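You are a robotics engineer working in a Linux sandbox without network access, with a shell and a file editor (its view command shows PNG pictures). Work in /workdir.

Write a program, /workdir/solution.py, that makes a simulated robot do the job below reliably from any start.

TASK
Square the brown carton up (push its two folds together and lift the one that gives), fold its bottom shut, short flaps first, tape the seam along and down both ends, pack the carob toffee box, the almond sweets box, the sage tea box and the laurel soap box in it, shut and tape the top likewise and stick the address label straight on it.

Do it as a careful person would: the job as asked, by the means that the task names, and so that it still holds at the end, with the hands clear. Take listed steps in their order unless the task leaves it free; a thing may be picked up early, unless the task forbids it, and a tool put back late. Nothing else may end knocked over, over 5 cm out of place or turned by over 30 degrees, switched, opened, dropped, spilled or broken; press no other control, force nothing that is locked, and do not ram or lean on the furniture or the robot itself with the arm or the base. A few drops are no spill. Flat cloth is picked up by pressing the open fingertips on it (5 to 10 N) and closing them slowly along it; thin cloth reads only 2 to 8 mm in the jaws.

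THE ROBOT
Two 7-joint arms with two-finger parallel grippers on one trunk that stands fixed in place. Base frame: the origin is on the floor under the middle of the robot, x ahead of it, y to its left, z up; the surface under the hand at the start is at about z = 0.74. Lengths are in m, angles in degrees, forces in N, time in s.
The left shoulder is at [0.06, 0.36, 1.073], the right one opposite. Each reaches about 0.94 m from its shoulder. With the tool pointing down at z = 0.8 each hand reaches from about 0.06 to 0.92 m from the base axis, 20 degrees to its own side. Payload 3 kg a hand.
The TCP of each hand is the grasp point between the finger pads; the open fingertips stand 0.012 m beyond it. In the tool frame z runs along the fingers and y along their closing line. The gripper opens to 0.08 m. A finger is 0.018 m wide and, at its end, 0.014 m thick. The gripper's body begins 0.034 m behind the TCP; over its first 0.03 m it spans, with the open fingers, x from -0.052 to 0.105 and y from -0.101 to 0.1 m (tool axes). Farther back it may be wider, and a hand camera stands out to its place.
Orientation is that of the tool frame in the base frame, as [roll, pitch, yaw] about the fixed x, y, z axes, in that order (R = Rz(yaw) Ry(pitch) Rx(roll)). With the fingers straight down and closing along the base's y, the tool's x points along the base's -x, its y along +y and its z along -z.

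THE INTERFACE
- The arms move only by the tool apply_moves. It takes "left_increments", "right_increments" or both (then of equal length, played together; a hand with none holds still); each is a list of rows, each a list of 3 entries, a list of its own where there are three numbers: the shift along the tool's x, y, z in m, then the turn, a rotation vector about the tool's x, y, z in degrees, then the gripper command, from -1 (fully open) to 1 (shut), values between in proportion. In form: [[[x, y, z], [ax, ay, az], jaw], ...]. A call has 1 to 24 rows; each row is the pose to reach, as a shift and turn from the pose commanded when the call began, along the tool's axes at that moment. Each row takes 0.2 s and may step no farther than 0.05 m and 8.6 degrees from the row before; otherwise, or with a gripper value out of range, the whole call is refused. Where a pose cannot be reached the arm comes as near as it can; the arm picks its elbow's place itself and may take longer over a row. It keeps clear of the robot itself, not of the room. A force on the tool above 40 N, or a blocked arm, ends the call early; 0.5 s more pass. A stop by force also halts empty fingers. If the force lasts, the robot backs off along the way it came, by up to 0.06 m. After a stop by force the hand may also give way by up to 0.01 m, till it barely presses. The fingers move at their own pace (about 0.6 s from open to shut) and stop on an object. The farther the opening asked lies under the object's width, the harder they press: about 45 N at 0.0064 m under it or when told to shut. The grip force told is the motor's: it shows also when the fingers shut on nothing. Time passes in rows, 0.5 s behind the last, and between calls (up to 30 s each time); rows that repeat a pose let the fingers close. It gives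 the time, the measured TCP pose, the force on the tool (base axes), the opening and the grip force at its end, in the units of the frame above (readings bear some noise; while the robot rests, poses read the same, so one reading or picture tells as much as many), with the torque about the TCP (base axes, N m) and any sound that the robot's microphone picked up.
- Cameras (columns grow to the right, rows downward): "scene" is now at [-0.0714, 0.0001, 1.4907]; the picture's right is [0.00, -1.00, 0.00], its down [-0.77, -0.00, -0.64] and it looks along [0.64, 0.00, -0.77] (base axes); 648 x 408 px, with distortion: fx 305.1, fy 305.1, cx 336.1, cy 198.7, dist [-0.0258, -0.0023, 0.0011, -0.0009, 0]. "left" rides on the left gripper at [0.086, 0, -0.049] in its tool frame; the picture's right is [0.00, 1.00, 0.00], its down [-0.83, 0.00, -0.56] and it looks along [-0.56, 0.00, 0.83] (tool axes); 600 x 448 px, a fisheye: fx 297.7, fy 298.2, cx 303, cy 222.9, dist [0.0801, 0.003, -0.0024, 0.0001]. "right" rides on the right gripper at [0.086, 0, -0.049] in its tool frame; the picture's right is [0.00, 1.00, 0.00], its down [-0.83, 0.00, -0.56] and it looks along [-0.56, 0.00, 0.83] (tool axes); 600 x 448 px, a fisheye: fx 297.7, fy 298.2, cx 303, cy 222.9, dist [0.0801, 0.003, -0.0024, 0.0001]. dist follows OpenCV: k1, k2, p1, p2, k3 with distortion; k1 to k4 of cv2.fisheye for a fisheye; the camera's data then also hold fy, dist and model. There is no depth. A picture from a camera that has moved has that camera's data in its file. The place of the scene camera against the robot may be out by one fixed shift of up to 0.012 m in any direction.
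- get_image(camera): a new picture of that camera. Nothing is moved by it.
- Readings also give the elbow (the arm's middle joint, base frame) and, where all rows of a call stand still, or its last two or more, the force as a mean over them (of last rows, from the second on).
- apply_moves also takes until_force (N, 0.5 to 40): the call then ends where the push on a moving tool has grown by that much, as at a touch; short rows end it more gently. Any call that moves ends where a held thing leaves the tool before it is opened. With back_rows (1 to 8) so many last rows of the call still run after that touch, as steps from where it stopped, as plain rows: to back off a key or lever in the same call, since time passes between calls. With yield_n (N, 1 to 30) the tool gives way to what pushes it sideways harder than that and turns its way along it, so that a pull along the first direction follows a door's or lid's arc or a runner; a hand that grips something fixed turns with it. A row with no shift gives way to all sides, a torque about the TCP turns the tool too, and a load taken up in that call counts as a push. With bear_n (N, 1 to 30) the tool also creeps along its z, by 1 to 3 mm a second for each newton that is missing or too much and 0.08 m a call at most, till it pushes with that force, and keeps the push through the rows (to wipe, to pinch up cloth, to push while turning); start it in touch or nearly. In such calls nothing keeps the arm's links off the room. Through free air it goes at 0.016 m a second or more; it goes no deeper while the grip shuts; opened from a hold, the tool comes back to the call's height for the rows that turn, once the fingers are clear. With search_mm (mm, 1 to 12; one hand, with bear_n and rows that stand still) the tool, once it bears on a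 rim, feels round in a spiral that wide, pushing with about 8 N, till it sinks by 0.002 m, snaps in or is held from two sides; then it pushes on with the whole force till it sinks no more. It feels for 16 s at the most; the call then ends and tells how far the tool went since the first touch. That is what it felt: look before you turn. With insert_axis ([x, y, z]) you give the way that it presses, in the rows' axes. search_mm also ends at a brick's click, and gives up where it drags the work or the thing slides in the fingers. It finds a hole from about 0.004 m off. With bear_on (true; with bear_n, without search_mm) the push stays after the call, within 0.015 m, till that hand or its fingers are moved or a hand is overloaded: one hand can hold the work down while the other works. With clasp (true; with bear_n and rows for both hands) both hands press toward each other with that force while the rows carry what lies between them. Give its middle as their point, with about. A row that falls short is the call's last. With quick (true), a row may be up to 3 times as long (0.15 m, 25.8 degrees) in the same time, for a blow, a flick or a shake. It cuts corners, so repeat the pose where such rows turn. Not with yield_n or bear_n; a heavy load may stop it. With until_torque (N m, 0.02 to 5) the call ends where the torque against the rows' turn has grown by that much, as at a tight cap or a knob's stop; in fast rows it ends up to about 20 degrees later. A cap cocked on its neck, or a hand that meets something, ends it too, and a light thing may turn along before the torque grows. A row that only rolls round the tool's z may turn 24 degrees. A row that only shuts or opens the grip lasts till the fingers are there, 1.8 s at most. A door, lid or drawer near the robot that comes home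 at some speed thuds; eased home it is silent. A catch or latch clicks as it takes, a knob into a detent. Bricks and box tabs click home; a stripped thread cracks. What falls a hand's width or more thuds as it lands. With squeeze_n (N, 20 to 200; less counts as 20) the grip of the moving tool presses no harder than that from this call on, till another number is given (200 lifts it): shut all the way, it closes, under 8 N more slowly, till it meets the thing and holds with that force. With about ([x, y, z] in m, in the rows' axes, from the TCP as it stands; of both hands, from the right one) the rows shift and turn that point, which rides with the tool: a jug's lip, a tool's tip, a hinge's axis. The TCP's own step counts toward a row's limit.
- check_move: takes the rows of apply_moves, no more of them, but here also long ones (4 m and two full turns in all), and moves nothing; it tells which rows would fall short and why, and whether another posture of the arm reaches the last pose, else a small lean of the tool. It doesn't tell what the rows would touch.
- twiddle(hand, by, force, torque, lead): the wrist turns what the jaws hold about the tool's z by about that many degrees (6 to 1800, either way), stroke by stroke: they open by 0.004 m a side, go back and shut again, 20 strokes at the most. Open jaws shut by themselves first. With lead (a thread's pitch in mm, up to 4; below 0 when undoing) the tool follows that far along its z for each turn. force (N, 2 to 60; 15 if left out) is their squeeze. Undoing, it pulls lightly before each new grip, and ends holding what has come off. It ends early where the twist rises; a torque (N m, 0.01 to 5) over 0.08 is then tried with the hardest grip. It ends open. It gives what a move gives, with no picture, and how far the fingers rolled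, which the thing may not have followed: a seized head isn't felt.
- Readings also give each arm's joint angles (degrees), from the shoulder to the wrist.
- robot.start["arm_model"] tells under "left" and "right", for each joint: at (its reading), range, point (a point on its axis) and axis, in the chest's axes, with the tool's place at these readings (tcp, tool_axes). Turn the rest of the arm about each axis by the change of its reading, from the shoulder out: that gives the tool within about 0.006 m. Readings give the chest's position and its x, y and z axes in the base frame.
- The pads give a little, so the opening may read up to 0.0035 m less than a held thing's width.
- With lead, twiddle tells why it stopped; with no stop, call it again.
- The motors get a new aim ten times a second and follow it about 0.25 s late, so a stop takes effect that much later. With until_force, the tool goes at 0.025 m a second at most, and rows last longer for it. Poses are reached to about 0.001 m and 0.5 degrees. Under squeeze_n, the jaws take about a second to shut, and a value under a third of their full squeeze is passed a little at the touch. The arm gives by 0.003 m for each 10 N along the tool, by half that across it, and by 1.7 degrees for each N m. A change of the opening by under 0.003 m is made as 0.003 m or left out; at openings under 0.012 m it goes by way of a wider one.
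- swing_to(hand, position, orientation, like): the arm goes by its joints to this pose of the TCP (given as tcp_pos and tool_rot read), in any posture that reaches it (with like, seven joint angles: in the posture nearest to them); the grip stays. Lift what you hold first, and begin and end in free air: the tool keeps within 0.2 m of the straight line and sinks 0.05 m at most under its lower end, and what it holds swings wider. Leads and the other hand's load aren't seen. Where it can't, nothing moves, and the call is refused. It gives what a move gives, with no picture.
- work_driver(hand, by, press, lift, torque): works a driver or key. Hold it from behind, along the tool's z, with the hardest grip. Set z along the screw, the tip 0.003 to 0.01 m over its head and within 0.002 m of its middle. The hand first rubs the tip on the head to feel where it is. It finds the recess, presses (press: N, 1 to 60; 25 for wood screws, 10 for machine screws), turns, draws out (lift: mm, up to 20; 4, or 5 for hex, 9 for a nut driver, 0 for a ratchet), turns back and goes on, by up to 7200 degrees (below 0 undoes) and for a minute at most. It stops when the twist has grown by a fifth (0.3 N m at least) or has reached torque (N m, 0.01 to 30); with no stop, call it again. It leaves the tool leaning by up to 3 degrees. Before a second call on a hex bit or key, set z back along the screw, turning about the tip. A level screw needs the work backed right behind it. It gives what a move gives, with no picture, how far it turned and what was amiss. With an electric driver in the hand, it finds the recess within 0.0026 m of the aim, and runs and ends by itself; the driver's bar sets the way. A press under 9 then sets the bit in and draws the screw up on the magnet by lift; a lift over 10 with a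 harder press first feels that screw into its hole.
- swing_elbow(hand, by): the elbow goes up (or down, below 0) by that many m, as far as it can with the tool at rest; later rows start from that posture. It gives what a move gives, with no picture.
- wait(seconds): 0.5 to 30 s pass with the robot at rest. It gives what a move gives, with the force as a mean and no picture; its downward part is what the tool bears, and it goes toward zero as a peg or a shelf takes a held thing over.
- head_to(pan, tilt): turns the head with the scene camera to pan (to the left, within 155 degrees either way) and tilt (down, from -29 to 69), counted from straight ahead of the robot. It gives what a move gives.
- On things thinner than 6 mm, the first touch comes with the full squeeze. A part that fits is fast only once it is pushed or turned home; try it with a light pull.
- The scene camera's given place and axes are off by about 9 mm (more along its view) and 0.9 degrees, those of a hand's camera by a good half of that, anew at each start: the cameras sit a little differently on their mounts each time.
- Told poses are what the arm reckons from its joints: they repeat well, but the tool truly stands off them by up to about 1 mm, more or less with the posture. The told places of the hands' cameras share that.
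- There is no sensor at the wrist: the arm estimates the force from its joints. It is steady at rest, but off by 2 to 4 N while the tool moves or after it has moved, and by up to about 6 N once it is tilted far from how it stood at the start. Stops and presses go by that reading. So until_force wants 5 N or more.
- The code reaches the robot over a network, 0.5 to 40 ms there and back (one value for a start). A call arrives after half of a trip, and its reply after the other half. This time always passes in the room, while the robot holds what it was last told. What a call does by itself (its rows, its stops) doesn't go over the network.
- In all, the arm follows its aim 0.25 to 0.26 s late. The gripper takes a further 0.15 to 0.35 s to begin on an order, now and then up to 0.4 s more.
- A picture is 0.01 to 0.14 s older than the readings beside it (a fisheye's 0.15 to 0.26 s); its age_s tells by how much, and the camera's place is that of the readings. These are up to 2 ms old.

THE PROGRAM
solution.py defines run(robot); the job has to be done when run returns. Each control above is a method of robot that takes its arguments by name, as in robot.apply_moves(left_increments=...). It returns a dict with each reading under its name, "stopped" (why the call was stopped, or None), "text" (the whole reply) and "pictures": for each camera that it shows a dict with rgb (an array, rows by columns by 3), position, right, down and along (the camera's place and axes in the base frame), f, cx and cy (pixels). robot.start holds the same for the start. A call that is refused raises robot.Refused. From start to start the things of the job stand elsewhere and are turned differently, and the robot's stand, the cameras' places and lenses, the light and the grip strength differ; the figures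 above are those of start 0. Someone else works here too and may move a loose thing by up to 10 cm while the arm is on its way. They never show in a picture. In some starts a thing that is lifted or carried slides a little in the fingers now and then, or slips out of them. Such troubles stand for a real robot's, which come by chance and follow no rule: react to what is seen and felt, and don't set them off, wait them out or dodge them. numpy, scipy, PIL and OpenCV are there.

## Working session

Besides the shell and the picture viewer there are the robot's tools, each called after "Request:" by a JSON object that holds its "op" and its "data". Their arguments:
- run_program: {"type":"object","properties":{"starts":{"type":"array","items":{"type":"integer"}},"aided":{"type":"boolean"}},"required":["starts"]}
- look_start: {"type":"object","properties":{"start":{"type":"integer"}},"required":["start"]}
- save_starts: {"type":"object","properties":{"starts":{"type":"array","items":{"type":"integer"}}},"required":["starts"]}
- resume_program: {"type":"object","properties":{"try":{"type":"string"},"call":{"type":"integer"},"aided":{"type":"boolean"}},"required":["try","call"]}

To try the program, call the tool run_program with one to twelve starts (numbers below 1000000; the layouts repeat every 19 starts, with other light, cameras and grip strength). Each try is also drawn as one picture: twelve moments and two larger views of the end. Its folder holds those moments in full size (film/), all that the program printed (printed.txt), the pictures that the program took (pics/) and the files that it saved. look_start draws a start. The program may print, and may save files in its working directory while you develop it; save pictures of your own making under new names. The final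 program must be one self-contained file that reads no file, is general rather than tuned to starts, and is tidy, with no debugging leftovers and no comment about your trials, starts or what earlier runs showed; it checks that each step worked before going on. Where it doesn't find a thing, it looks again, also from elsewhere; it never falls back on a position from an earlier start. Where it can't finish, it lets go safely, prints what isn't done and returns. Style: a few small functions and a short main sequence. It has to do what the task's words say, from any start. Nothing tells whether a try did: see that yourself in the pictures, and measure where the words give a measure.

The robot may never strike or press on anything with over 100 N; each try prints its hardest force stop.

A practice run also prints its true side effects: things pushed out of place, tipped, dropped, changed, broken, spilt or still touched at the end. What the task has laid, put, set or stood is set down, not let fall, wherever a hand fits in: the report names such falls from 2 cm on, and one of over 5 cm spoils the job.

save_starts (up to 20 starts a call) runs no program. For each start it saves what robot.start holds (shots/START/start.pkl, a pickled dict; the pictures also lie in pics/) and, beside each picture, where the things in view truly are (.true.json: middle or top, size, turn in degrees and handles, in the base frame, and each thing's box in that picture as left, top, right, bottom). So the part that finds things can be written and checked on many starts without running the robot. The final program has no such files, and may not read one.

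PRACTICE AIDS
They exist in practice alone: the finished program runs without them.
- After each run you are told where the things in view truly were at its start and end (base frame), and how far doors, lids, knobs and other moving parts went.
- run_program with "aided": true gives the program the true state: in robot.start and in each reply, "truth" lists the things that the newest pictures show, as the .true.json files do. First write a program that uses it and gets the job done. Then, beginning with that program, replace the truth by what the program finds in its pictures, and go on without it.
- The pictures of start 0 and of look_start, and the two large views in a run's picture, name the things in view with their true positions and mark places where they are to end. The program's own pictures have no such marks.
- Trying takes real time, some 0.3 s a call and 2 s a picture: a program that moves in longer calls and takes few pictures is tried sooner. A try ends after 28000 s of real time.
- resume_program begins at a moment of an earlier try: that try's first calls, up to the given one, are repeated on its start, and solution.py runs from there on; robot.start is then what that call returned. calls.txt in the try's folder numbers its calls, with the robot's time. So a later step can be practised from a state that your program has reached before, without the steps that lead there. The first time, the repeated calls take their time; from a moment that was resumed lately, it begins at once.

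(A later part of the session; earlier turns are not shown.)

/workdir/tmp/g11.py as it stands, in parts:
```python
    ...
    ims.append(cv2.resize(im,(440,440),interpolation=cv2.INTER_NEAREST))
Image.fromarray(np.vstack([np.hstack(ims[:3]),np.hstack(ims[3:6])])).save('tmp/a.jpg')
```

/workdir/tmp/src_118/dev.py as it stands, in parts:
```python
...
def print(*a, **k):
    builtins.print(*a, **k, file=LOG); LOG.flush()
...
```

View /workdir/runs/118_start128/film.png

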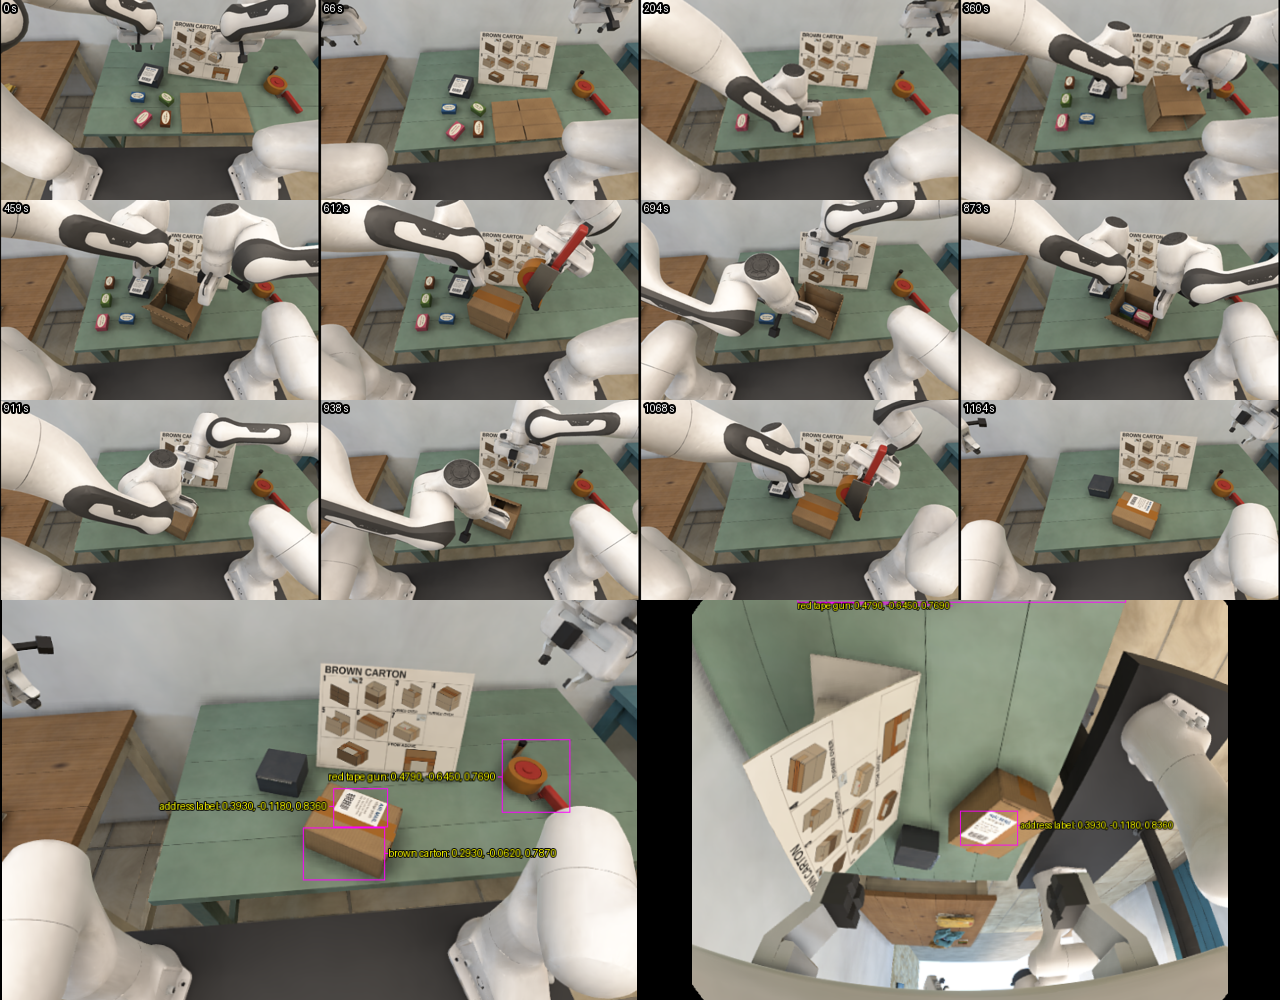

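```bash
cd /workdir && python3 - <<'E'
import cv2,numpy as np,glob
S=[128,147,110,111,112,113,114,115,116,117,118,119]
ims=[]
for s in S:
    f=sorted(glob.glob(f'runs/118_start{s}/film/*.png'))[-1]
    i=cv2.imread(f); h,w=i.shape[:2]
    c=i[int(.2*h):int(.75*h),int(.35*w):int(.8*w)]
    c=cv2.resize(c,(480,368),interpolation=cv2.INTER_CUBIC); cv2.putText(c,str(s),(4,18),0,.6,(0,0,255),2); ims.append(c)
cv2.imwrite('tmp/a.jpg',np.vstack([np.hstack(ims[k:k+4]) for k in (0,4,8)]))
print(i.shape)
E
sed -n 1,486p src/job.py
```

```text
(400, 640, 3)


BOTTOM_UP, TOP_UP = partial(standing, ON_FLAPS, 0), partial(standing, ON_BOTTOM, 90)
UPRIGHT, SPLAYED, CREASED = (90, 0, 0, 0, 0), (90, -48, 0, -48, 0), (90, -46, 30, -46, 30)
HALF_SHUT, FOLDED, SHUT = (90, -46, 55, -46, 55), (90, 44, 86, 44, 86), (90, 90, 90, 90, 90)


def set_down(scene, steps, jaw, height, force):
    """Lowers what a hand holds till it stands, and lets go of it."""
    arms, hand = scene.arms, scene.holder
    check(arms.width(hand) > 0.012, f"the {scene.held} has slipped out of the hand")
    arms.play(steps[:-1])
    arms.glide(hand, CREEP, steps[-1][hand], until_force=force)
    scene.hold()
    arms.play(releasing(hand, arms.aimed[hand], jaw, height))
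    arms.settle()


def put_on_table(scene):
    """Puts the held box or tape gun at its place."""
    name, hand = scene.held, scene.holder
    scene.places[name] = scene.homes[name]
    grips = box_grips(scene.places[name]) if name in BOXES else [scene.places[name] @ GRIP]
    courses = [lowering(hand, hovering(grip, -0.001), CARRY) for grip in grips]
    set_down(scene, courses[scene.arms.ready(*courses)], 0.078 if name in BOXES else 0.05, 0.9, 10)
    scene.find(name, scene.view(hand))


def let_go(scene):
    """After a mishap the hands back off and put down what they still hold."""
    scene.arms.back_off(scene.holder)
    if scene.held in scene.homes and scene.arms.width(scene.holder) < 0.012:
        scene.hold()
    if scene.held in scene.homes:
        put_on_table(scene)
    scene.arms.withdraw()


def insist(step, scene, *given):
    """Makes a step, and makes it again after a mishap."""
    for tries in range(7):
        try:
            if tries:
                let_go(scene)
            return step(scene, *given)
        except (Failed, ArithmeticError, LookupError, ValueError, cv2.error) as trouble:
            print(trouble)
    raise GivenUp


def finish(scene):
    try:
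        insist(let_go, scene)
    except GivenUp:
        print("The hands could not be cleared.")


def nudge_box(scene, name, push):
    arms = scene.arms
    hands = [hand for steps in nudges(arms, name, scene.places[name], push) for hand in starts(steps)]

    def courses():
        return [nudging(hand, scene.places[name], BOXES[name], *push) for hand in hands]

    chosen = scene.at_thing(name, courses, *BOXES)
    arms.play(courses()[chosen])
    arms.settle()
    scene.find(name, scene.view(hands[chosen]))


def clear_around(scene, name):
    """Parks the free boxes around one that cannot be pushed free; tells whether there were any."""
    arms, around = scene.arms, np.array([[*scene.places[name][:3, 3], 0.13]])
    near = [box for box in loose_boxes(scene) if clearance(around, arms.blocks[box]) < 0 < freedom(arms, box, scene.places[box])]
    for box in near:
        park_box(scene, box, np.vstack([scene.needed, around]))
    return bool(near)


def free_box(scene, name):
    """Makes what room can be made for a hand to take a box: by pushing that, or by moving the open carton or other boxes away."""
    arms = scene.arms
    if name not in arms.blocks:
        scene.find(name)
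    for _ in range(5):
        B = scene.places[name]
        if freedom(arms, name, B) > 0:
            return
        arms.withdraw()
        beside = grip_room(arms.blocks["carton"], B) if scene.shape is TOP_UP else 1
        if beside > 0.008 and (push := choose_nudge(arms, scene.table, name, B)):
            nudge_box(scene, name, push)
        elif beside < 0.1:
            slide_carton(scene, choose_aside(arms, scene.table, scene.carton, B, 0.11 if beside > 0.008 else 0.015))
        elif not clear_around(scene, name):
            return


def take_box(scene, name, goal):
    """Picks a box up with a hand that can bring it to a goal, if possible without a change of posture."""
    def picking(hand, k):
        grip = box_grips(scene.places[name])[k]
        return grasping(hand, grip, 0.078) + lifting(hand, grip, CARRY)

    def easy(ways):
        return [(hand, k, rest) for hand, k, rest in ways
                if hand in handy(arms, scene.places[name]) and arms.plan(picking(hand, k) + rest, [name, "carton"])[0] > 0]

    arms = scene.arms
    ways = easy([(hand, k, lowering(hand, goal, CARRY)) for hand in HANDS for k in (0, 1)])
    if not ways:
        arms.withdraw()
        ways = [(hand, k, []) for hand in HANDS if arms.plan(lowering(hand, goal, CARRY), [name, "carton"], -0.1)[0] > 0 for k in (0, 1)]
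        ways = easy(ways) or ways
    check(ways, f"no hand can bring the {name} to its place")
    hand, k, _ = ways[scene.at_thing(name, lambda: [picking(hand, k) + rest for hand, k, rest in ways])]
    arms.play(picking(hand, k)[:-2], squeeze_n=20)
    check(abs(arms.width(hand) - BOXES[name][1]) < 0.006, f"the {name} is not in the hand")
    scene.hold(name, hand)
    scene.homes[name] = scene.places[name]
    arms.play(picking(hand, k)[-2:])


def park_box(scene, name, needed):
    for _ in range(3):
        free_box(scene, name)
        if leeway(name, scene.places[name], needed, scene.bench) > 0.012:
            return
        scene.arms.withdraw()
        spot = choose_parking(scene.arms, scene.table, name, handy(scene.arms, scene.places[name]) or HANDS, needed, scene.bench)
        take_box(scene, name, box_grips(spot)[1])
        scene.homes[name] = spot
        put_on_table(scene)
    raise Failed(f"the {name} stays in the way")


def loose_boxes(scene):
    """The boxes on the table, the easiest to take first."""
    return sorted(set(BOXES) & set(scene.arms.blocks), key=lambda name: -freedom(scene.arms, name, scene.places[name]))


def clear_boxes(scene, steps):
    """Parks the boxes that stand where the carton or the hands are to go."""
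    needed = np.vstack([scene.needed, low_down(swept(steps)) - [0, 0, 0, 0.008]])
    for name in loose_boxes(scene):
        if clearance(needed, scene.arms.blocks[name]) < 0.012:
            insist(park_box, scene, name, needed)


def ready_boxes(scene):
    """While the carton is still flat, each box gets a place from which it can be packed."""
    for name in loose_boxes(scene):
        insist(park_box, scene, name, scene.needed)


def work(scene, courses, *states, goal=None, play=Arms.play):
    """Goes through one of some courses on the carton, then looks whether it is in one of the states that this leads to or as it was."""
    clear_boxes(scene, courses()[0])
    steps = scene.at_carton(courses)
    before = scene.shape, scene.angles
    scene.expect(scene.carton, before, *states)
    play(scene.arms, steps)
    scene.arms.settle()
    scene.expect(scene.carton if goal is None else goal, *states, before)
    scene.look()


def look_around(scene):
    scene.survey()
    scene.calibrate()
    scene.survey()


def choose_places(scene):
    """The weaker the jaws, the farther the tape gun has to lean over to press on the last wall without prying them open."""
    arms = scene.arms
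    arms.play(way("right", EASY, arms.aimed["right"], jaw=0), squeeze_n=200)
    arms.settle()
    lean = np.interp(arms.reading["right_gripper_force"], [16, 22], [78, 56])
    scene.bench, scene.lean = choose_bench(arms, scene.table, scene.places, lean)


def lay_out(scene):
    """Makes room, and drags the flat carton to where both hands can work on it."""
    arms = scene.arms
    goal, route = choose_opening(arms, scene.table, scene.carton, scene.bench), []
    for _ in range(7):
        if len(route) < 2 or not close(scene.carton, route[0], 0.03, 10):
            route = [scene.carton] if close(scene.carton, goal, 0.012, 4) else choose_route(arms, scene.table, scene.carton, goal)
            scene.needed = needed_room(route, scene.bench)
        if len(route) == 1:
            return
        route = route[1:]
        work(scene, lambda: drags(scene.carton, route[0]), (lying, [2]), goal=route[0])
    raise Failed("the carton does not follow the hands")


def roll(arms, steps):
    """Rolls the carton over, with the hands as much closer together as it takes to feel a firm hold."""
    def squeeze():
        return (arms.force("right") - arms.force("left")) @ line / 2

    line = unit(steps[3]["right"][:3, 3] - steps[3]["left"][:3, 3])
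    arms.play(steps[:3])
    rest = squeeze()
    arms.play(steps[3:4])
    closer = np.clip((13 + rest - squeeze()) / 4000, 0, 0.004) * line
    arms.play([{**step, "left": shifted(step["left"], closer), "right": shifted(step["right"], -closer)} for step in steps[3:]])


def rim(scene):
    return at_level(scene.carton, BOTTOM_RIM if scene.shape is BOTTOM_UP else TOP_RIM)


def slide_carton(scene, goal):
    """Slides the open carton to a place and pulls it square."""
    for _ in range(4):
        if close(scene.carton, goal, 0.012, 4) and abs(scene.angles[0] - 90) < 5:
            return
        work(scene, lambda: [both(carrying, rim(scene), at_level(goal, rim(scene)[2, 3]), scene.angles[0])],
             (scene.shape, (90, *scene.angles[1:])), goal=goal, play=partial(Arms.play, squeeze_n=20))
    raise Failed("the carton does not follow the hands")


def shove(scene, goal):
    """Slides the carton to a place once its flaps are folded."""
    height = rim(scene)[2, 3] - 0.012
    work(scene, lambda: [both(shoving, at_level(scene.carton, height), at_level(goal, height))], (scene.shape, scene.angles), goal=goal, play=roll)


def shove_back(scene):
    """Brings the carton back to its place if it is far from that, or if the tape gun has no room where it is."""
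    zone, fixed = taping_zone(scene.lean), fixtures(scene.arms) + [scene.arms.links["right"].column]
    for _ in range(3):
        if close(scene.carton, scene.bench, *((0.025, 8) if room_for(zone, scene.carton, fixed) > 0.004 else (0.01, 2.5))):
            return
        shove(scene, scene.bench)


def square_up(scene):
    """Opens the flat carton into a tube and stands that bottom up."""
    def stroke():
        angle = scene.angles[0]
        if angle < 15:
            return lambda: [opening(scene.carton)], [(lying, [24]), (lying, [50])], Arms.play
        if angle < 63:
            return lambda: [overbending(scene.carton, scene.angles[0])], [(lying, [76]), (lying, [50])], Arms.play
        return lambda: standing_up(scene.carton, scene.angles[0]), [(BOTTOM_UP, UPRIGHT)], roll

    for _ in range(7):
        if scene.shape is BOTTOM_UP:
            return slide_carton(scene, scene.bench)
        courses, states, play = stroke()
        if any(scene.arms.plan(steps, ("carton", *BOXES), -0.1)[0] > 0 for steps in courses()):
            work(scene, courses, *states, play=play)
        else:
            scene.arms.withdraw()
            lay_out(scene)
    raise Failed("the carton does not stay square")


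def turn_over(scene):
    for _ in range(5):
        if scene.shape is TOP_UP:
            return slide_carton(scene, scene.bench)
        quarter = int(scene.shape is on_end)
        state, goal = [((on_end, ()), scene.bench @ pose(-0.035 * X)), ((TOP_UP, UPRIGHT), scene.bench)][quarter]
        work(scene, lambda: turning_over(scene.carton, scene.bench, quarter), state, goal=goal, play=roll)
    raise Failed("the carton does not turn over")


def splay(scene):
    work(scene, lambda: [both(splaying, rim(scene))], (scene.shape, SPLAYED))
    check(max(scene.angles[1::2]) < -30, "the long flaps do not stay out of the way")


def fold_short_flaps(scene):
    if scene.shape is BOTTOM_UP:
        work(scene, lambda: [both(creasing, rim(scene))], (scene.shape, CREASED))
    work(scene, lambda: [both(short_folding, rim(scene), 0.014 if scene.shape is BOTTOM_UP else 0.003)], (scene.shape, HALF_SHUT))
    check(min(scene.angles[2::2]) > 35 and abs(scene.angles[0] - 90) < 8, "the short flaps do not stay folded")


def fold_long_flaps(scene):
    work(scene, lambda: [long_folding(rim(scene), 96 if scene.shape is BOTTOM_UP else 91)], (scene.shape, FOLDED))
    check(min(scene.angles[1::2]) > 25, "the long flaps do not stay folded")


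class Strip:
    """Leads the tape gun over the carton and feels with its roller where the walls and the top really are."""

    def __init__(self, arms, C, lean):
        self.arms, self.C, self.lean, self.grip, self.rest = arms, C, lean, GRIP, None

    def play(self, *stages):
        for stage in stages:
            self.arms.play(taping(self.C, self.lean, self.grip)[stage])

    def roller(self):
        return placed(self.arms.aimed["right"] @ np.linalg.inv(self.grip), ROLLER)

    def senses(self):
        return np.r_[self.arms.force("right") / 1.5, np.array(self.arms.reading["right_torque"]) / 0.12, self.arms.width("right")]

    def push(self, normal):
        """The push on the roller, from force and torque; weak jaws that give way to it count as more of it."""
        normal, change = self.C[:3, :3] @ normal, self.senses() - self.rest
        each = np.r_[normal / 1.5, np.cross(self.roller() - self.arms.aimed["right"][:3, 3], normal) / 0.12]
        return change[:6] @ each / (each @ each) + 4000 * change[6]

    def feel(self, step, done, place):
        """Steps on till something is felt, and takes the roller to be at a place along that way then."""
        for _ in range(20):
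            if done():
                axis = np.abs(unit(step))
                self.C = self.C @ pose(axis * (placed(np.linalg.inv(self.C), self.roller()) - place))
                return
            self.arms.play(way("right", CREEP, shifted(self.arms.aimed["right"], self.C[:3, :3] @ step)))
        raise Failed("the tape gun does not meet the carton")

    def press(self, normal, stage):
        """Presses the roller on an end and rolls along that, then presses harder till tape is heard to come off the roll."""
        self.rest = self.senses()
        self.feel(-0.002 * normal, lambda: self.push(normal) > 6.5, 0.11 * normal)
        self.arms.heard = ""
        self.play(stage)
        if "rip" not in self.arms.heard:
            self.feel(-0.002 * normal, lambda: "rip" in self.arms.heard or self.push(normal) > 12, 0.11 * normal)
        return "rip" in self.arms.heard

    def lay(self):
        height = self.C[2, 3]
        self.play("near", "before")
        check(self.press(-X, "up"), "the tape does not stick")
        self.play("rim")
        self.feel(0.004 * Z, lambda: self.push(-X) < 3.5, 0.008)
        self.play("onto")
        self.feel(0.003 * Z, lambda: self.push(-X) < 4.5, 0.021)
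        self.rest = self.senses()
        self.feel(-0.0015 * Z, lambda: self.push(Z) > 6, 0.0115)
        longer = self.C[2, 3] - height
        self.C, self.grip = hovering(self.C, -longer), pose(-longer * X) @ self.grip
        self.play("start", "along", "over")
        down = self.press(X, "down")
        self.play("cut", "away")
        check(down, "the tape does not go down the end")

    def leave(self):
        """Takes the gun off the carton, outward first if it is beside that."""
        s, _, h = placed(np.linalg.inv(self.C), self.roller())
        out = shifted(self.arms.aimed["right"], 0.03 * np.sign(s) * (abs(s) > LONG) * self.C[:3, 0])
        if h < 0.08:
            self.arms.glide("right", SLOW, out, hovering(out, 0.1 - h))


def right_gun(scene):
    """Lays a tape gun that has fallen the right way up, where there is room to take it."""
    def look(hands):
        seen = find_gun(scene.view("right"))
        if seen is not None and close(seen, places["tape gun"], 0.1, 45):
            scene.note("tape gun", seen)

    arms, places = scene.arms, scene.places
    arms.withdraw()
    for _ in range(5):
        arms.ready(*overlooking(places["tape gun"]))
        scene.find("tape gun", scene.view("right"))
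        remedy = choose_remedy(arms, scene.table, places["tape gun"])
        if not remedy:
            break
        scene.approach(lambda: [remedy(places["tape gun"])], ["tape gun"], look)
        arms.blocks.pop("tape gun")
        arms.play(remedy(places["tape gun"]), squeeze_n=20)
        arms.settle()
        scene.find("tape gun", scene.view("right"))
    check(places["tape gun"][2, 2] > 0.5, "the tape gun cannot be laid the right way up")


def take_gun(scene):
    arms = scene.arms
    if "tape gun" not in arms.blocks or scene.places["tape gun"][2, 2] < 0.5:
        scene.find("tape gun")
    G = scene.places["tape gun"]
    if G[2, 2] < 0.5 or not close(G, scene.homes.get("tape gun", G), 0.03, 15):
        right_gun(scene)
    scene.at_thing("tape gun", lambda: [taking_gun(scene.places["tape gun"])])
    steps = taking_gun(scene.places["tape gun"])
    arms.play(steps[:-2], squeeze_n=200)
    check(0.018 < arms.width("right") < 0.026, "the tape gun is not in the hand")
    scene.hold("tape gun", "right", handle_distances(scene.view("right")))
    scene.homes.setdefault("tape gun", scene.places["tape gun"])
    arms.play(steps[-2:])
    scene.look_at_grip()


def tape(scene):
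    shove_back(scene)
    take_gun(scene)
    scene.at_carton(lambda: [sum(taping(rim(scene), scene.lean).values(), [])])
    strip = Strip(scene.arms, rim(scene), scene.lean)
    try:
        strip.lay()
    finally:
        strip.leave()
    scene.expect(scene.carton, (scene.shape, SHUT), (scene.shape, FOLDED))
    scene.arms.settle()
    scene.look()
    scene.seek("tape on the seam", partial(find_strip, C=rim(scene)), scene.view("scene"))
    scene.expect(scene.carton, (scene.shape, SHUT))


def return_gun(scene):
    if not scene.held:
        scene.find("tape gun")
        if close(scene.places["tape gun"], scene.homes["tape gun"], 0.045, 25):
            return
        take_gun(scene)
    put_on_table(scene)


def stow_gun(scene):
    """The tape gun is not needed again, so the job goes on even if it cannot be put back."""
    try:
        insist(return_gun, scene)
    except GivenUp:
        print("Not done: return gun")
        let_go(scene)


def pack_box(scene, name, end, under):
    def course():
        goal = at_level(scene.carton, max(0.8, TABLE + 0.01 + under + BOXES[name][2])) @ pose([end * 0.043, 0, 0], aim(-Z, -end * X))
        return lowering(scene.holder or "left", goal, CARRY)

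    if name not in scene.arms.blocks:
        scene.find(name)
    if (np.abs(placed(np.linalg.inv(scene.carton), scene.places[name][:3, 3])[:2]) < [LONG, WIDE]).all():
        return scene.arms.blocks.pop(name)
    free_box(scene, name)
    take_box(scene, name, course()[-1]["left"])
    set_down(scene, scene.at_carton(lambda: [course()]), 0.062, CARRY, 25)


def pack(scene):
    scene.arms.withdraw()
    scene.needed, stacks = scene.needed[:0], {1: 0, -1: 0}
    for name, end in zip(BOXES, (1, 1, -1, -1)):
        insist(pack_box, scene, name, end, stacks[end])
        stacks[end] += BOXES[name][2]


def recentre(scene):
    if not close(scene.carton, scene.bench, 0.025, 8):
        slide_carton(scene, scene.bench)


def take_label(scene):
    arms = scene.arms
    grips = label_grips(arms, scene.carton, 0.02)
    if not grips:
        shove(scene, scene.bench @ level(0, 0, 0, 6))
        grips = label_grips(arms, scene.carton, 0.005)
    check(grips, "the hands cannot bring the label to the carton")
    grip = grips[scene.at_thing("label", lambda: [peeling(scene.places["label"], grip) for grip in grips])]
    arms.play(peeling(scene.places["label"], grip), squeeze_n=20)
    scene.hold("address label", "left", grip)


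def stick_label(scene):
    if not scene.held:
        take_label(scene)
    scene.arms.play(scene.at_carton(lambda: [sticking(F, scene.grip) for F in label_spots(scene.carton)]))
    scene.hold()
    scene.arms.settle()


def inspect_label(scene):
    def stuck(view):
        return next((L for L in (match_label(view, F) for F in label_spots(scene.carton)) if L is not None), None)

    scene.look()
    check(gap(scene.seek("label", stuck, scene.view("right")), scene.carton)[1] < 6, "the label does not sit straight on the carton")


STEPS = [look_around, choose_places, lay_out, ready_boxes, square_up, splay, fold_short_flaps, fold_long_flaps, tape, return_gun,
         turn_over, splay, pack, recentre, fold_short_flaps, fold_long_flaps, tape, stow_gun, stick_label, inspect_label]
```

View /workdir/tmp/a.jpg

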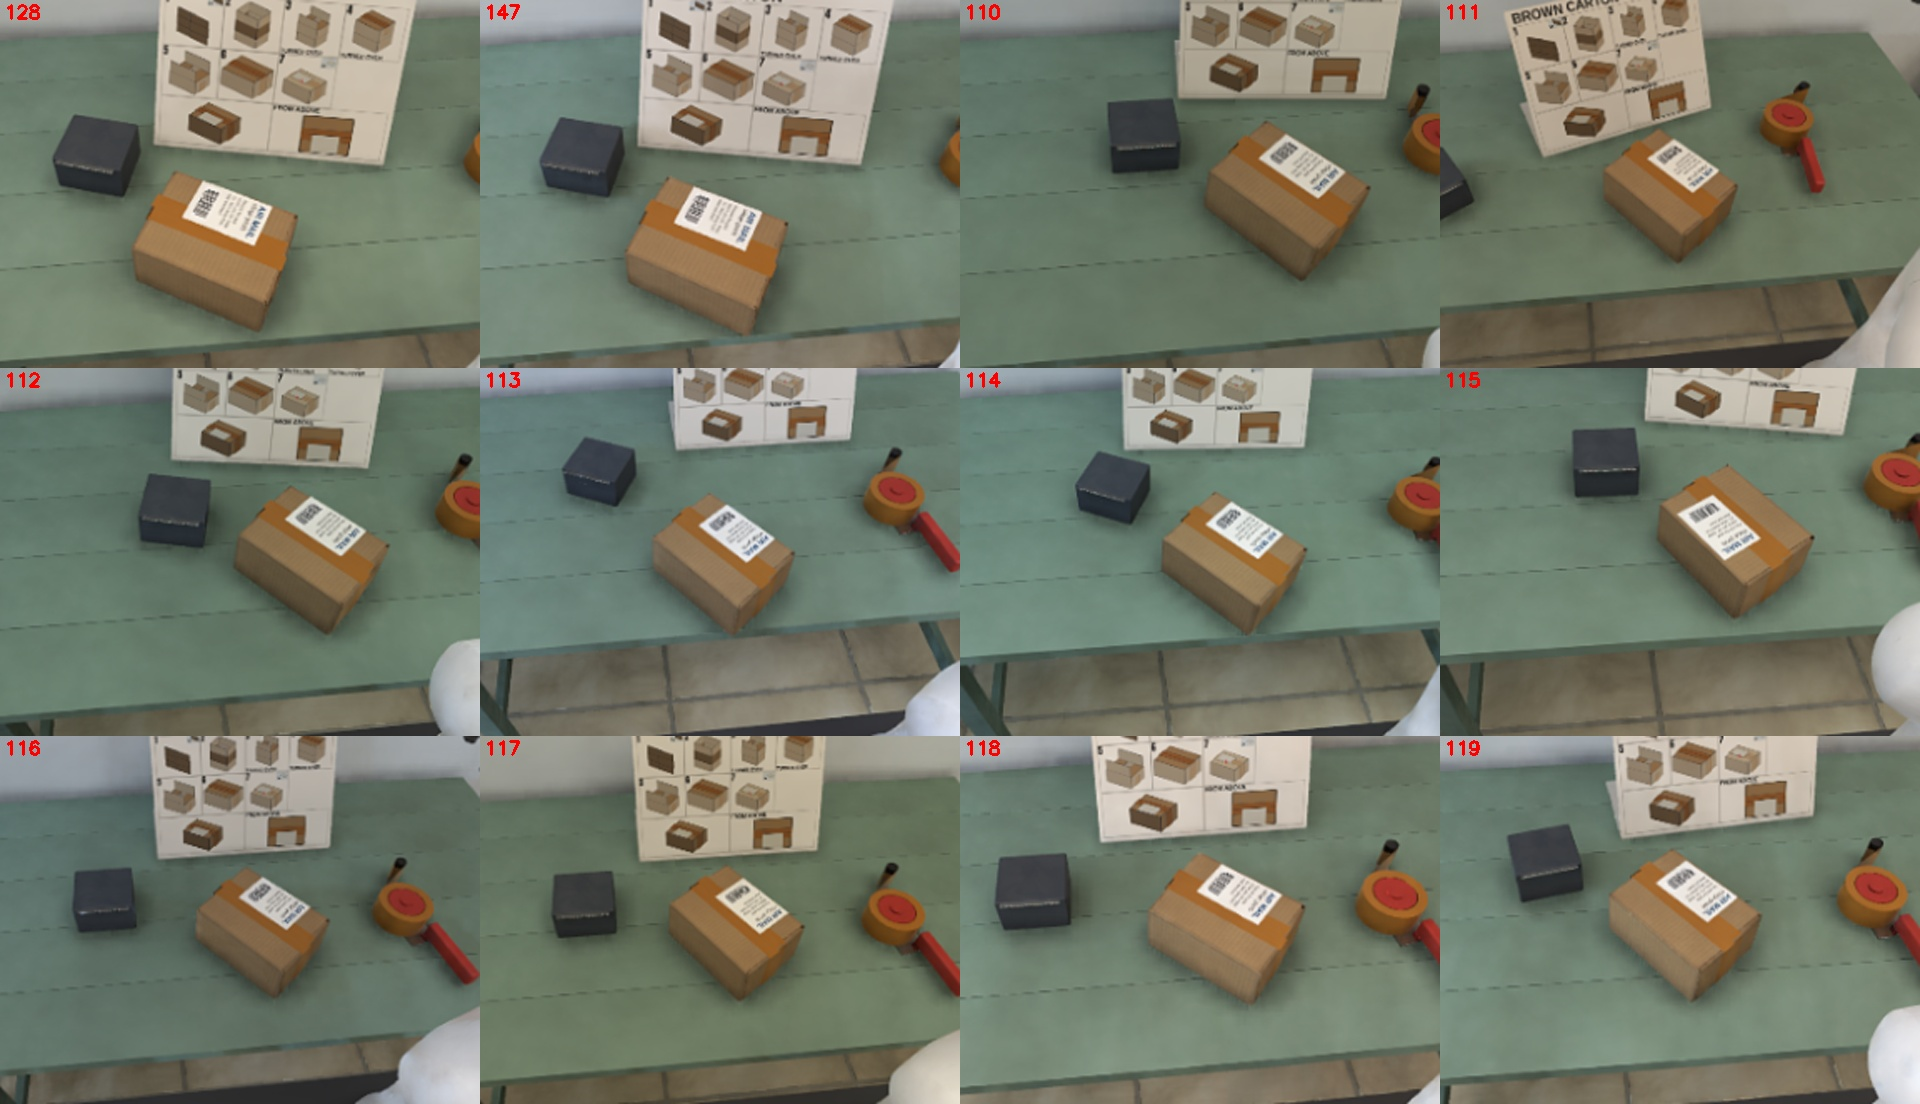

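```bash
cd /workdir && head -5 runs/118_start128/calls.txt; for s in 128 147 110 111 112 113 114 115 116 117 118 119; do echo "== $s"; grep -n -i "stopped\|thud\|left the tool" runs/118_start$s/calls.txt | cut -c1-260 | head -20; done; cat runs/118_start128/pics/759_scene.json | head -c 700; ls tmp/*.py | tr '\n' ' '
```

```text
1 1.1 s wait
2 4.8 s apply_moves
3 6.5 s apply_moves
4 7.5 s wait
5 8.6 s head_to
== 128
== 147
== 110
== 111
== 112
== 113
== 114
== 115
== 116
== 117
== 118
== 119
{"position": [-0.0741, -0.0079, 1.4878], "right": [-0.0882, -0.9961, 0.0], "down": [-0.786, 0.0696, -0.6143], "along": [0.6119, -0.0542, -0.789], "f": 332.8, "cx": 336.1, "cy": 198.7, "fy": 332.8, "dist": [-0.0258, -0.0023, 0.0011, -0.0009, 0], "model": "radial", "age_s": 0.027}tmp/b.py tmp/b1.py tmp/b14.py tmp/b2.py tmp/b3.py tmp/b4.py tmp/b5.py tmp/benches.py tmp/benches2.py tmp/c1.py tmp/cal.py tmp/cal2.py tmp/cal3.py tmp/col.py tmp/col2.py tmp/d1.py tmp/e.py tmp/e1.py tmp/e2.py tmp/ed.py tmp/ev.py tmp/ev2.py tmp/f1.py tmp/final_094.py tmp/final_097.py tmp/final_103.py tmp/final_114.py tmp/final_118.py tmp/g1.py tmp/g10.py tmp/g11.py tmp/g12.py tmp/g2.py tmp/g3.py tmp/g4.py tmp/g5.py tmp/g6.py tmp/g7.py tmp/g8.py tmp/g9.py tmp/h1.py tmp/h2.py tmp/h3.py tmp/h4.py tmp/k1.py tmp/k2.py tmp/k3.py tmp/kin.py tmp/l14.py tmp/lay.py tmp/lay19.py tmp/lay2.py tmp/lb1.py tmp/lb2.py tmp/lb3.py tmp/lib.py tmp/looks.py tmp/mkset.py tmp/mont.py tmp/n1.py tmp/o1.py tmp/ov.py tmp/p1.py tmp/p2.py tmp/p3.py tmp/room.py tmp/s1.py tmp/scan.py tmp/scan2.py tmp/scan3.py tmp/scan5.py tmp/scan6.py tmp/scan7.py tmp/scan8.py tmp/scan9.py tmp/scanG.py tmp/scanH.py tmp/scanO.py tmp/scanP.py tmp/scanQ.py tmp/scanR.py tmp/scanS.py tmp/scanT.py tmp/scanW.py tmp/sim.py tmp/sing.py tmp/st.py tmp/t.py tmp/t1.py tmp/t2.py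 tmp/t3.py tmp/t4.py tmp/t5.py tmp/t6.py tmp/t7.py tmp/t8.py tmp/tilt.py tmp/tilt2.py tmp/tq.py tmp/trap.py tmp/truthlay.py tmp/v1.py tmp/v2.py tmp/v3.py tmp/v4.py tmp/why.py tmp/why2.py tmp/x.py tmp/x1.py tmp/x10.py tmp/x2.py tmp/x3.py tmp/x4.py tmp/x5.py tmp/x6.py tmp/x7.py tmp/x8.py tmp/x9.py 
```

```bash
cd /workdir && for s in 128 147 110 111 112 113 114 115 116 117 118 119; do echo -n "$s: $(ls runs/118_start$s/pics/*scene.png | wc -l) / $(ls runs/118_start$s/pics/*.png | wc -l); "; done; echo; python3 - <<'E'
import cv2,numpy as np,glob
fs=sorted(glob.glob('/workdir/runs/118_start116/pics/*scene.png'))
fs=fs[-96:] if len(fs)<140 else fs[len(fs)//3::max(1,(2*len(fs)//3)//95+1)]
ims=[]
for f in fs:
    i=cv2.imread(f); c=cv2.resize(i[80:330,170:500],(160,121),interpolation=cv2.INTER_AREA); cv2.putText(c,f.split('/')[-1][:3],(2,12),0,.4,(0,0,255),1); ims.append(c)
while len(ims)%12: ims.append(ims[0]*0)
cv2.imwrite('/workdir/tmp/a.jpg',np.vstack([np.hstack(ims[k:k+12]) for k in range(0,len(ims),12)]))
E
```

```text
128: 48 / 164; 147: 45 / 155; 110: 45 / 155; 111: 48 / 161; 112: 46 / 163; 113: 47 / 163; 114: 44 / 149; 115: 46 / 159; 116: 52 / 165; 117: 44 / 153; 118: 44 / 153; 119: 44 / 151; 
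```

View /workdir/tmp/a.jpg

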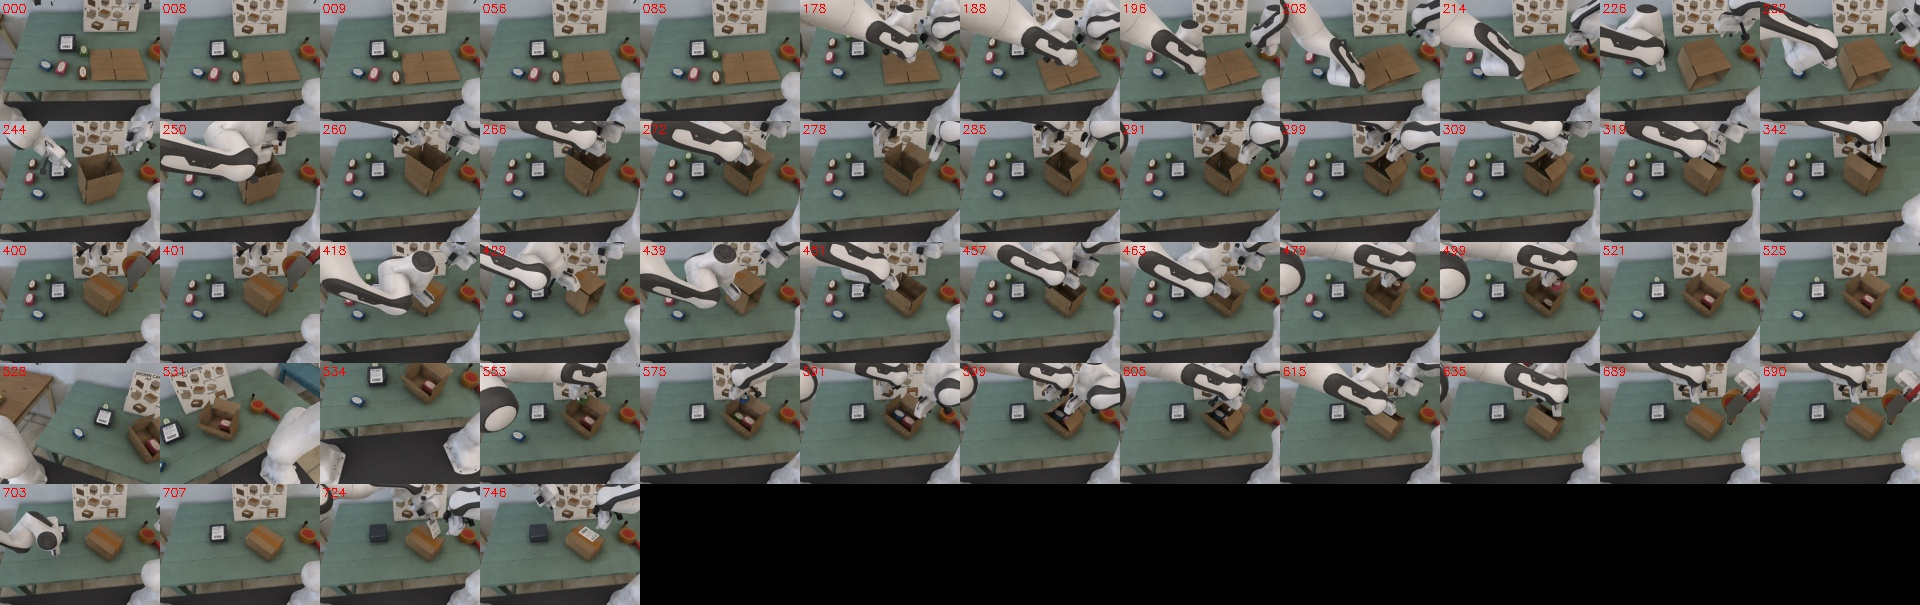

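```bash
cd /workdir && python3 - <<'E'
import cv2,numpy as np,glob
ims=[]
for s in [128,147,110,111,112,113,114,115,116,117,118,119]:
    fs=sorted(glob.glob(f'/workdir/runs/118_start{s}/pics/*scene.png')); n=[int(f.split('/')[-1][:3]) for f in fs]
    pairs=[k for k in range(1,len(n)) if n[k]==n[k-1]+1 and n[k]>200 and n[k-1]-n[k-2]>40]
    print(s,[n[k] for k in pairs])
    for k in (pairs[0],pairs[-1]-6):
        i=cv2.imread(fs[k]); x0=230 if s in (128,147) else 270; y0=140 if s in (128,147) else 100
        c=cv2.resize(i[y0:y0+170,x0:x0+210],(315,255),interpolation=cv2.INTER_CUBIC); cv2.putText(c,f'{s}:{n[k]}',(2,14),0,.5,(0,0,255),1); ims.append(c)
cv2.imwrite('/workdir/tmp/a.jpg',np.vstack([np.hstack(ims[k:k+6]) for k in range(0,len(ims),6)]))
E
```

```text
128 [413, 710]
147 [387, 665]
110 [344, 608]
111 [375, 638]
112 [434, 682]
113 [448, 707]
114 [352, 616]
115 [391, 646]
116 [401, 690]
117 [388, 647]
118 [382, 650]
119 [357, 616]
```

View /workdir/tmp/a.jpg

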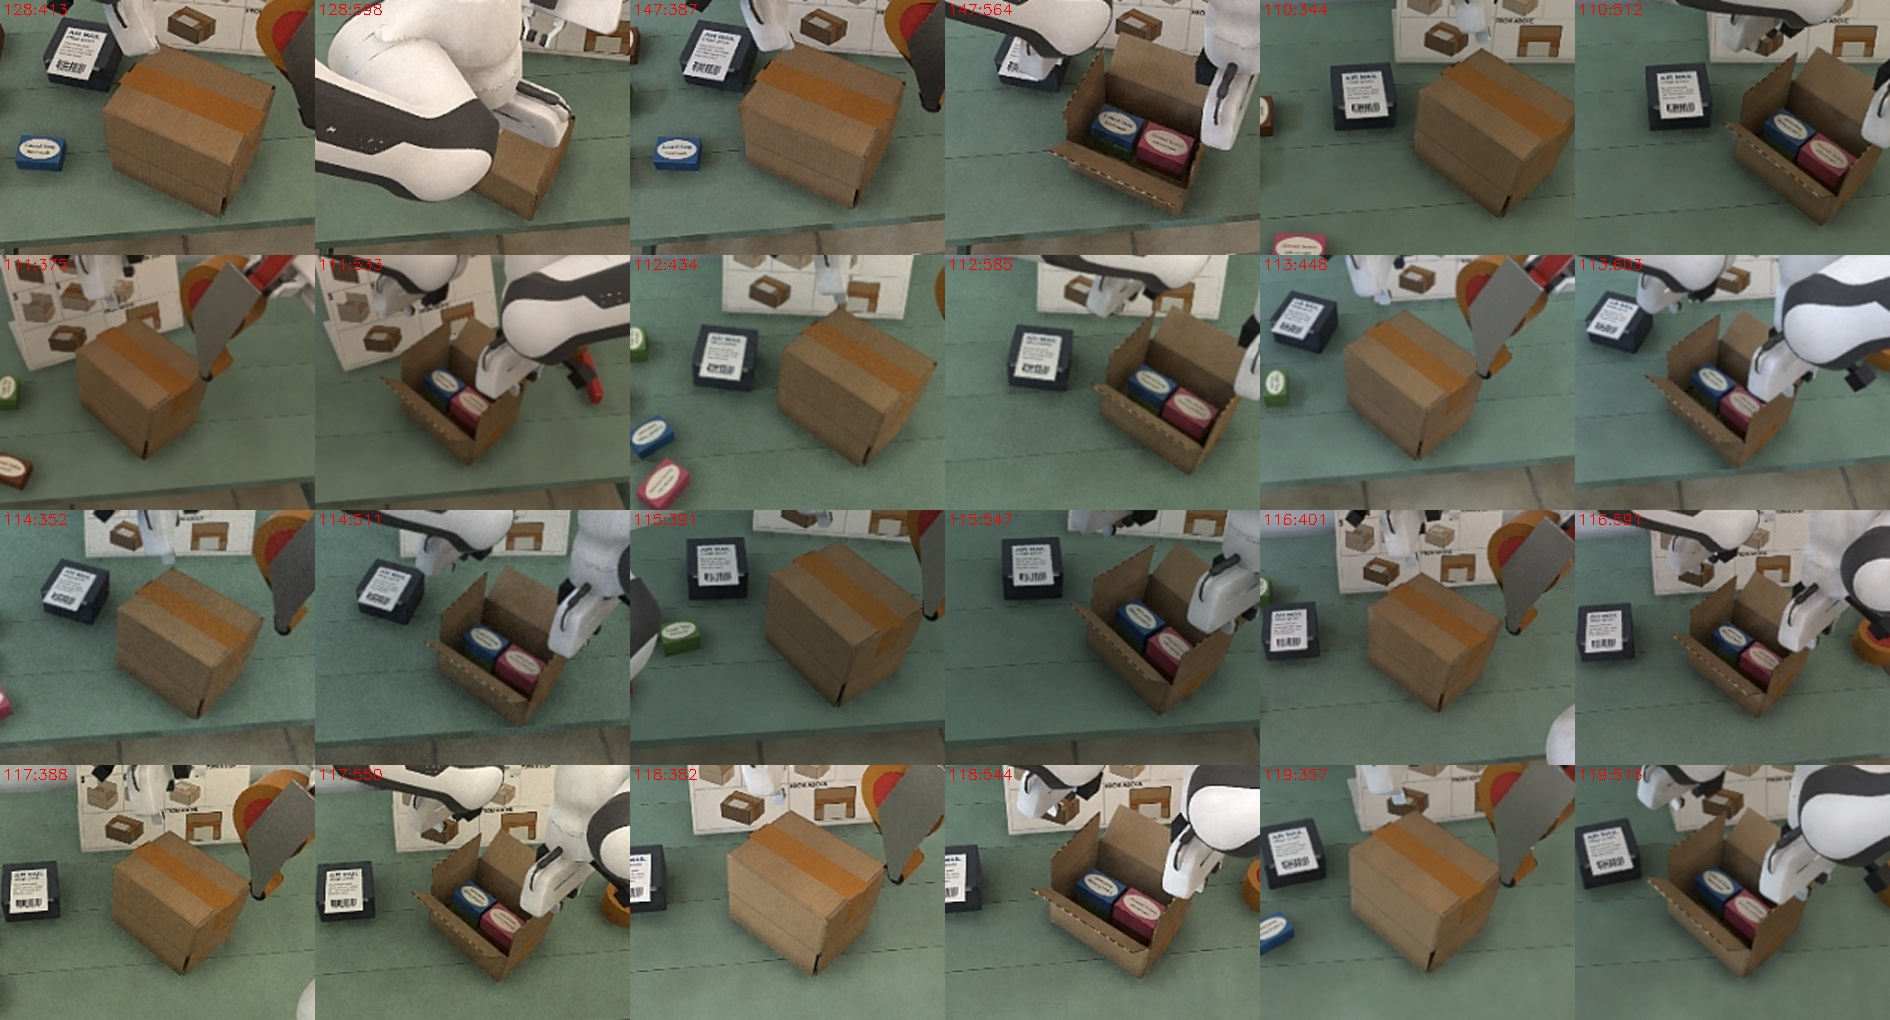

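```bash
cd /workdir && cmp solution.py tmp/final_118.py && python3 - <<'E'
import cv2,numpy as np,glob
fs=sorted(glob.glob('/workdir/runs/118_start112/pics/*.png'))
fs=[f for f in fs if 60<int(f.split('/')[-1][:3])<270][:60]
ims=[]
for f in fs:
    i=cv2.imread(f); c=cv2.resize(i[60:330,150:530] if 'scene' in f else i,(190,140),interpolation=cv2.INTER_AREA); cv2.putText(c,f.split('/')[-1][:5],(2,12),0,.4,(0,0,255),1); ims.append(c)
while len(ims)%10: ims.append(ims[0]*0)
cv2.imwrite('/workdir/tmp/a.jpg',np.vstack([np.hstack(ims[k:k+10]) for k in range(0,len(ims),10)]))
E
```

```text
(no output)
```

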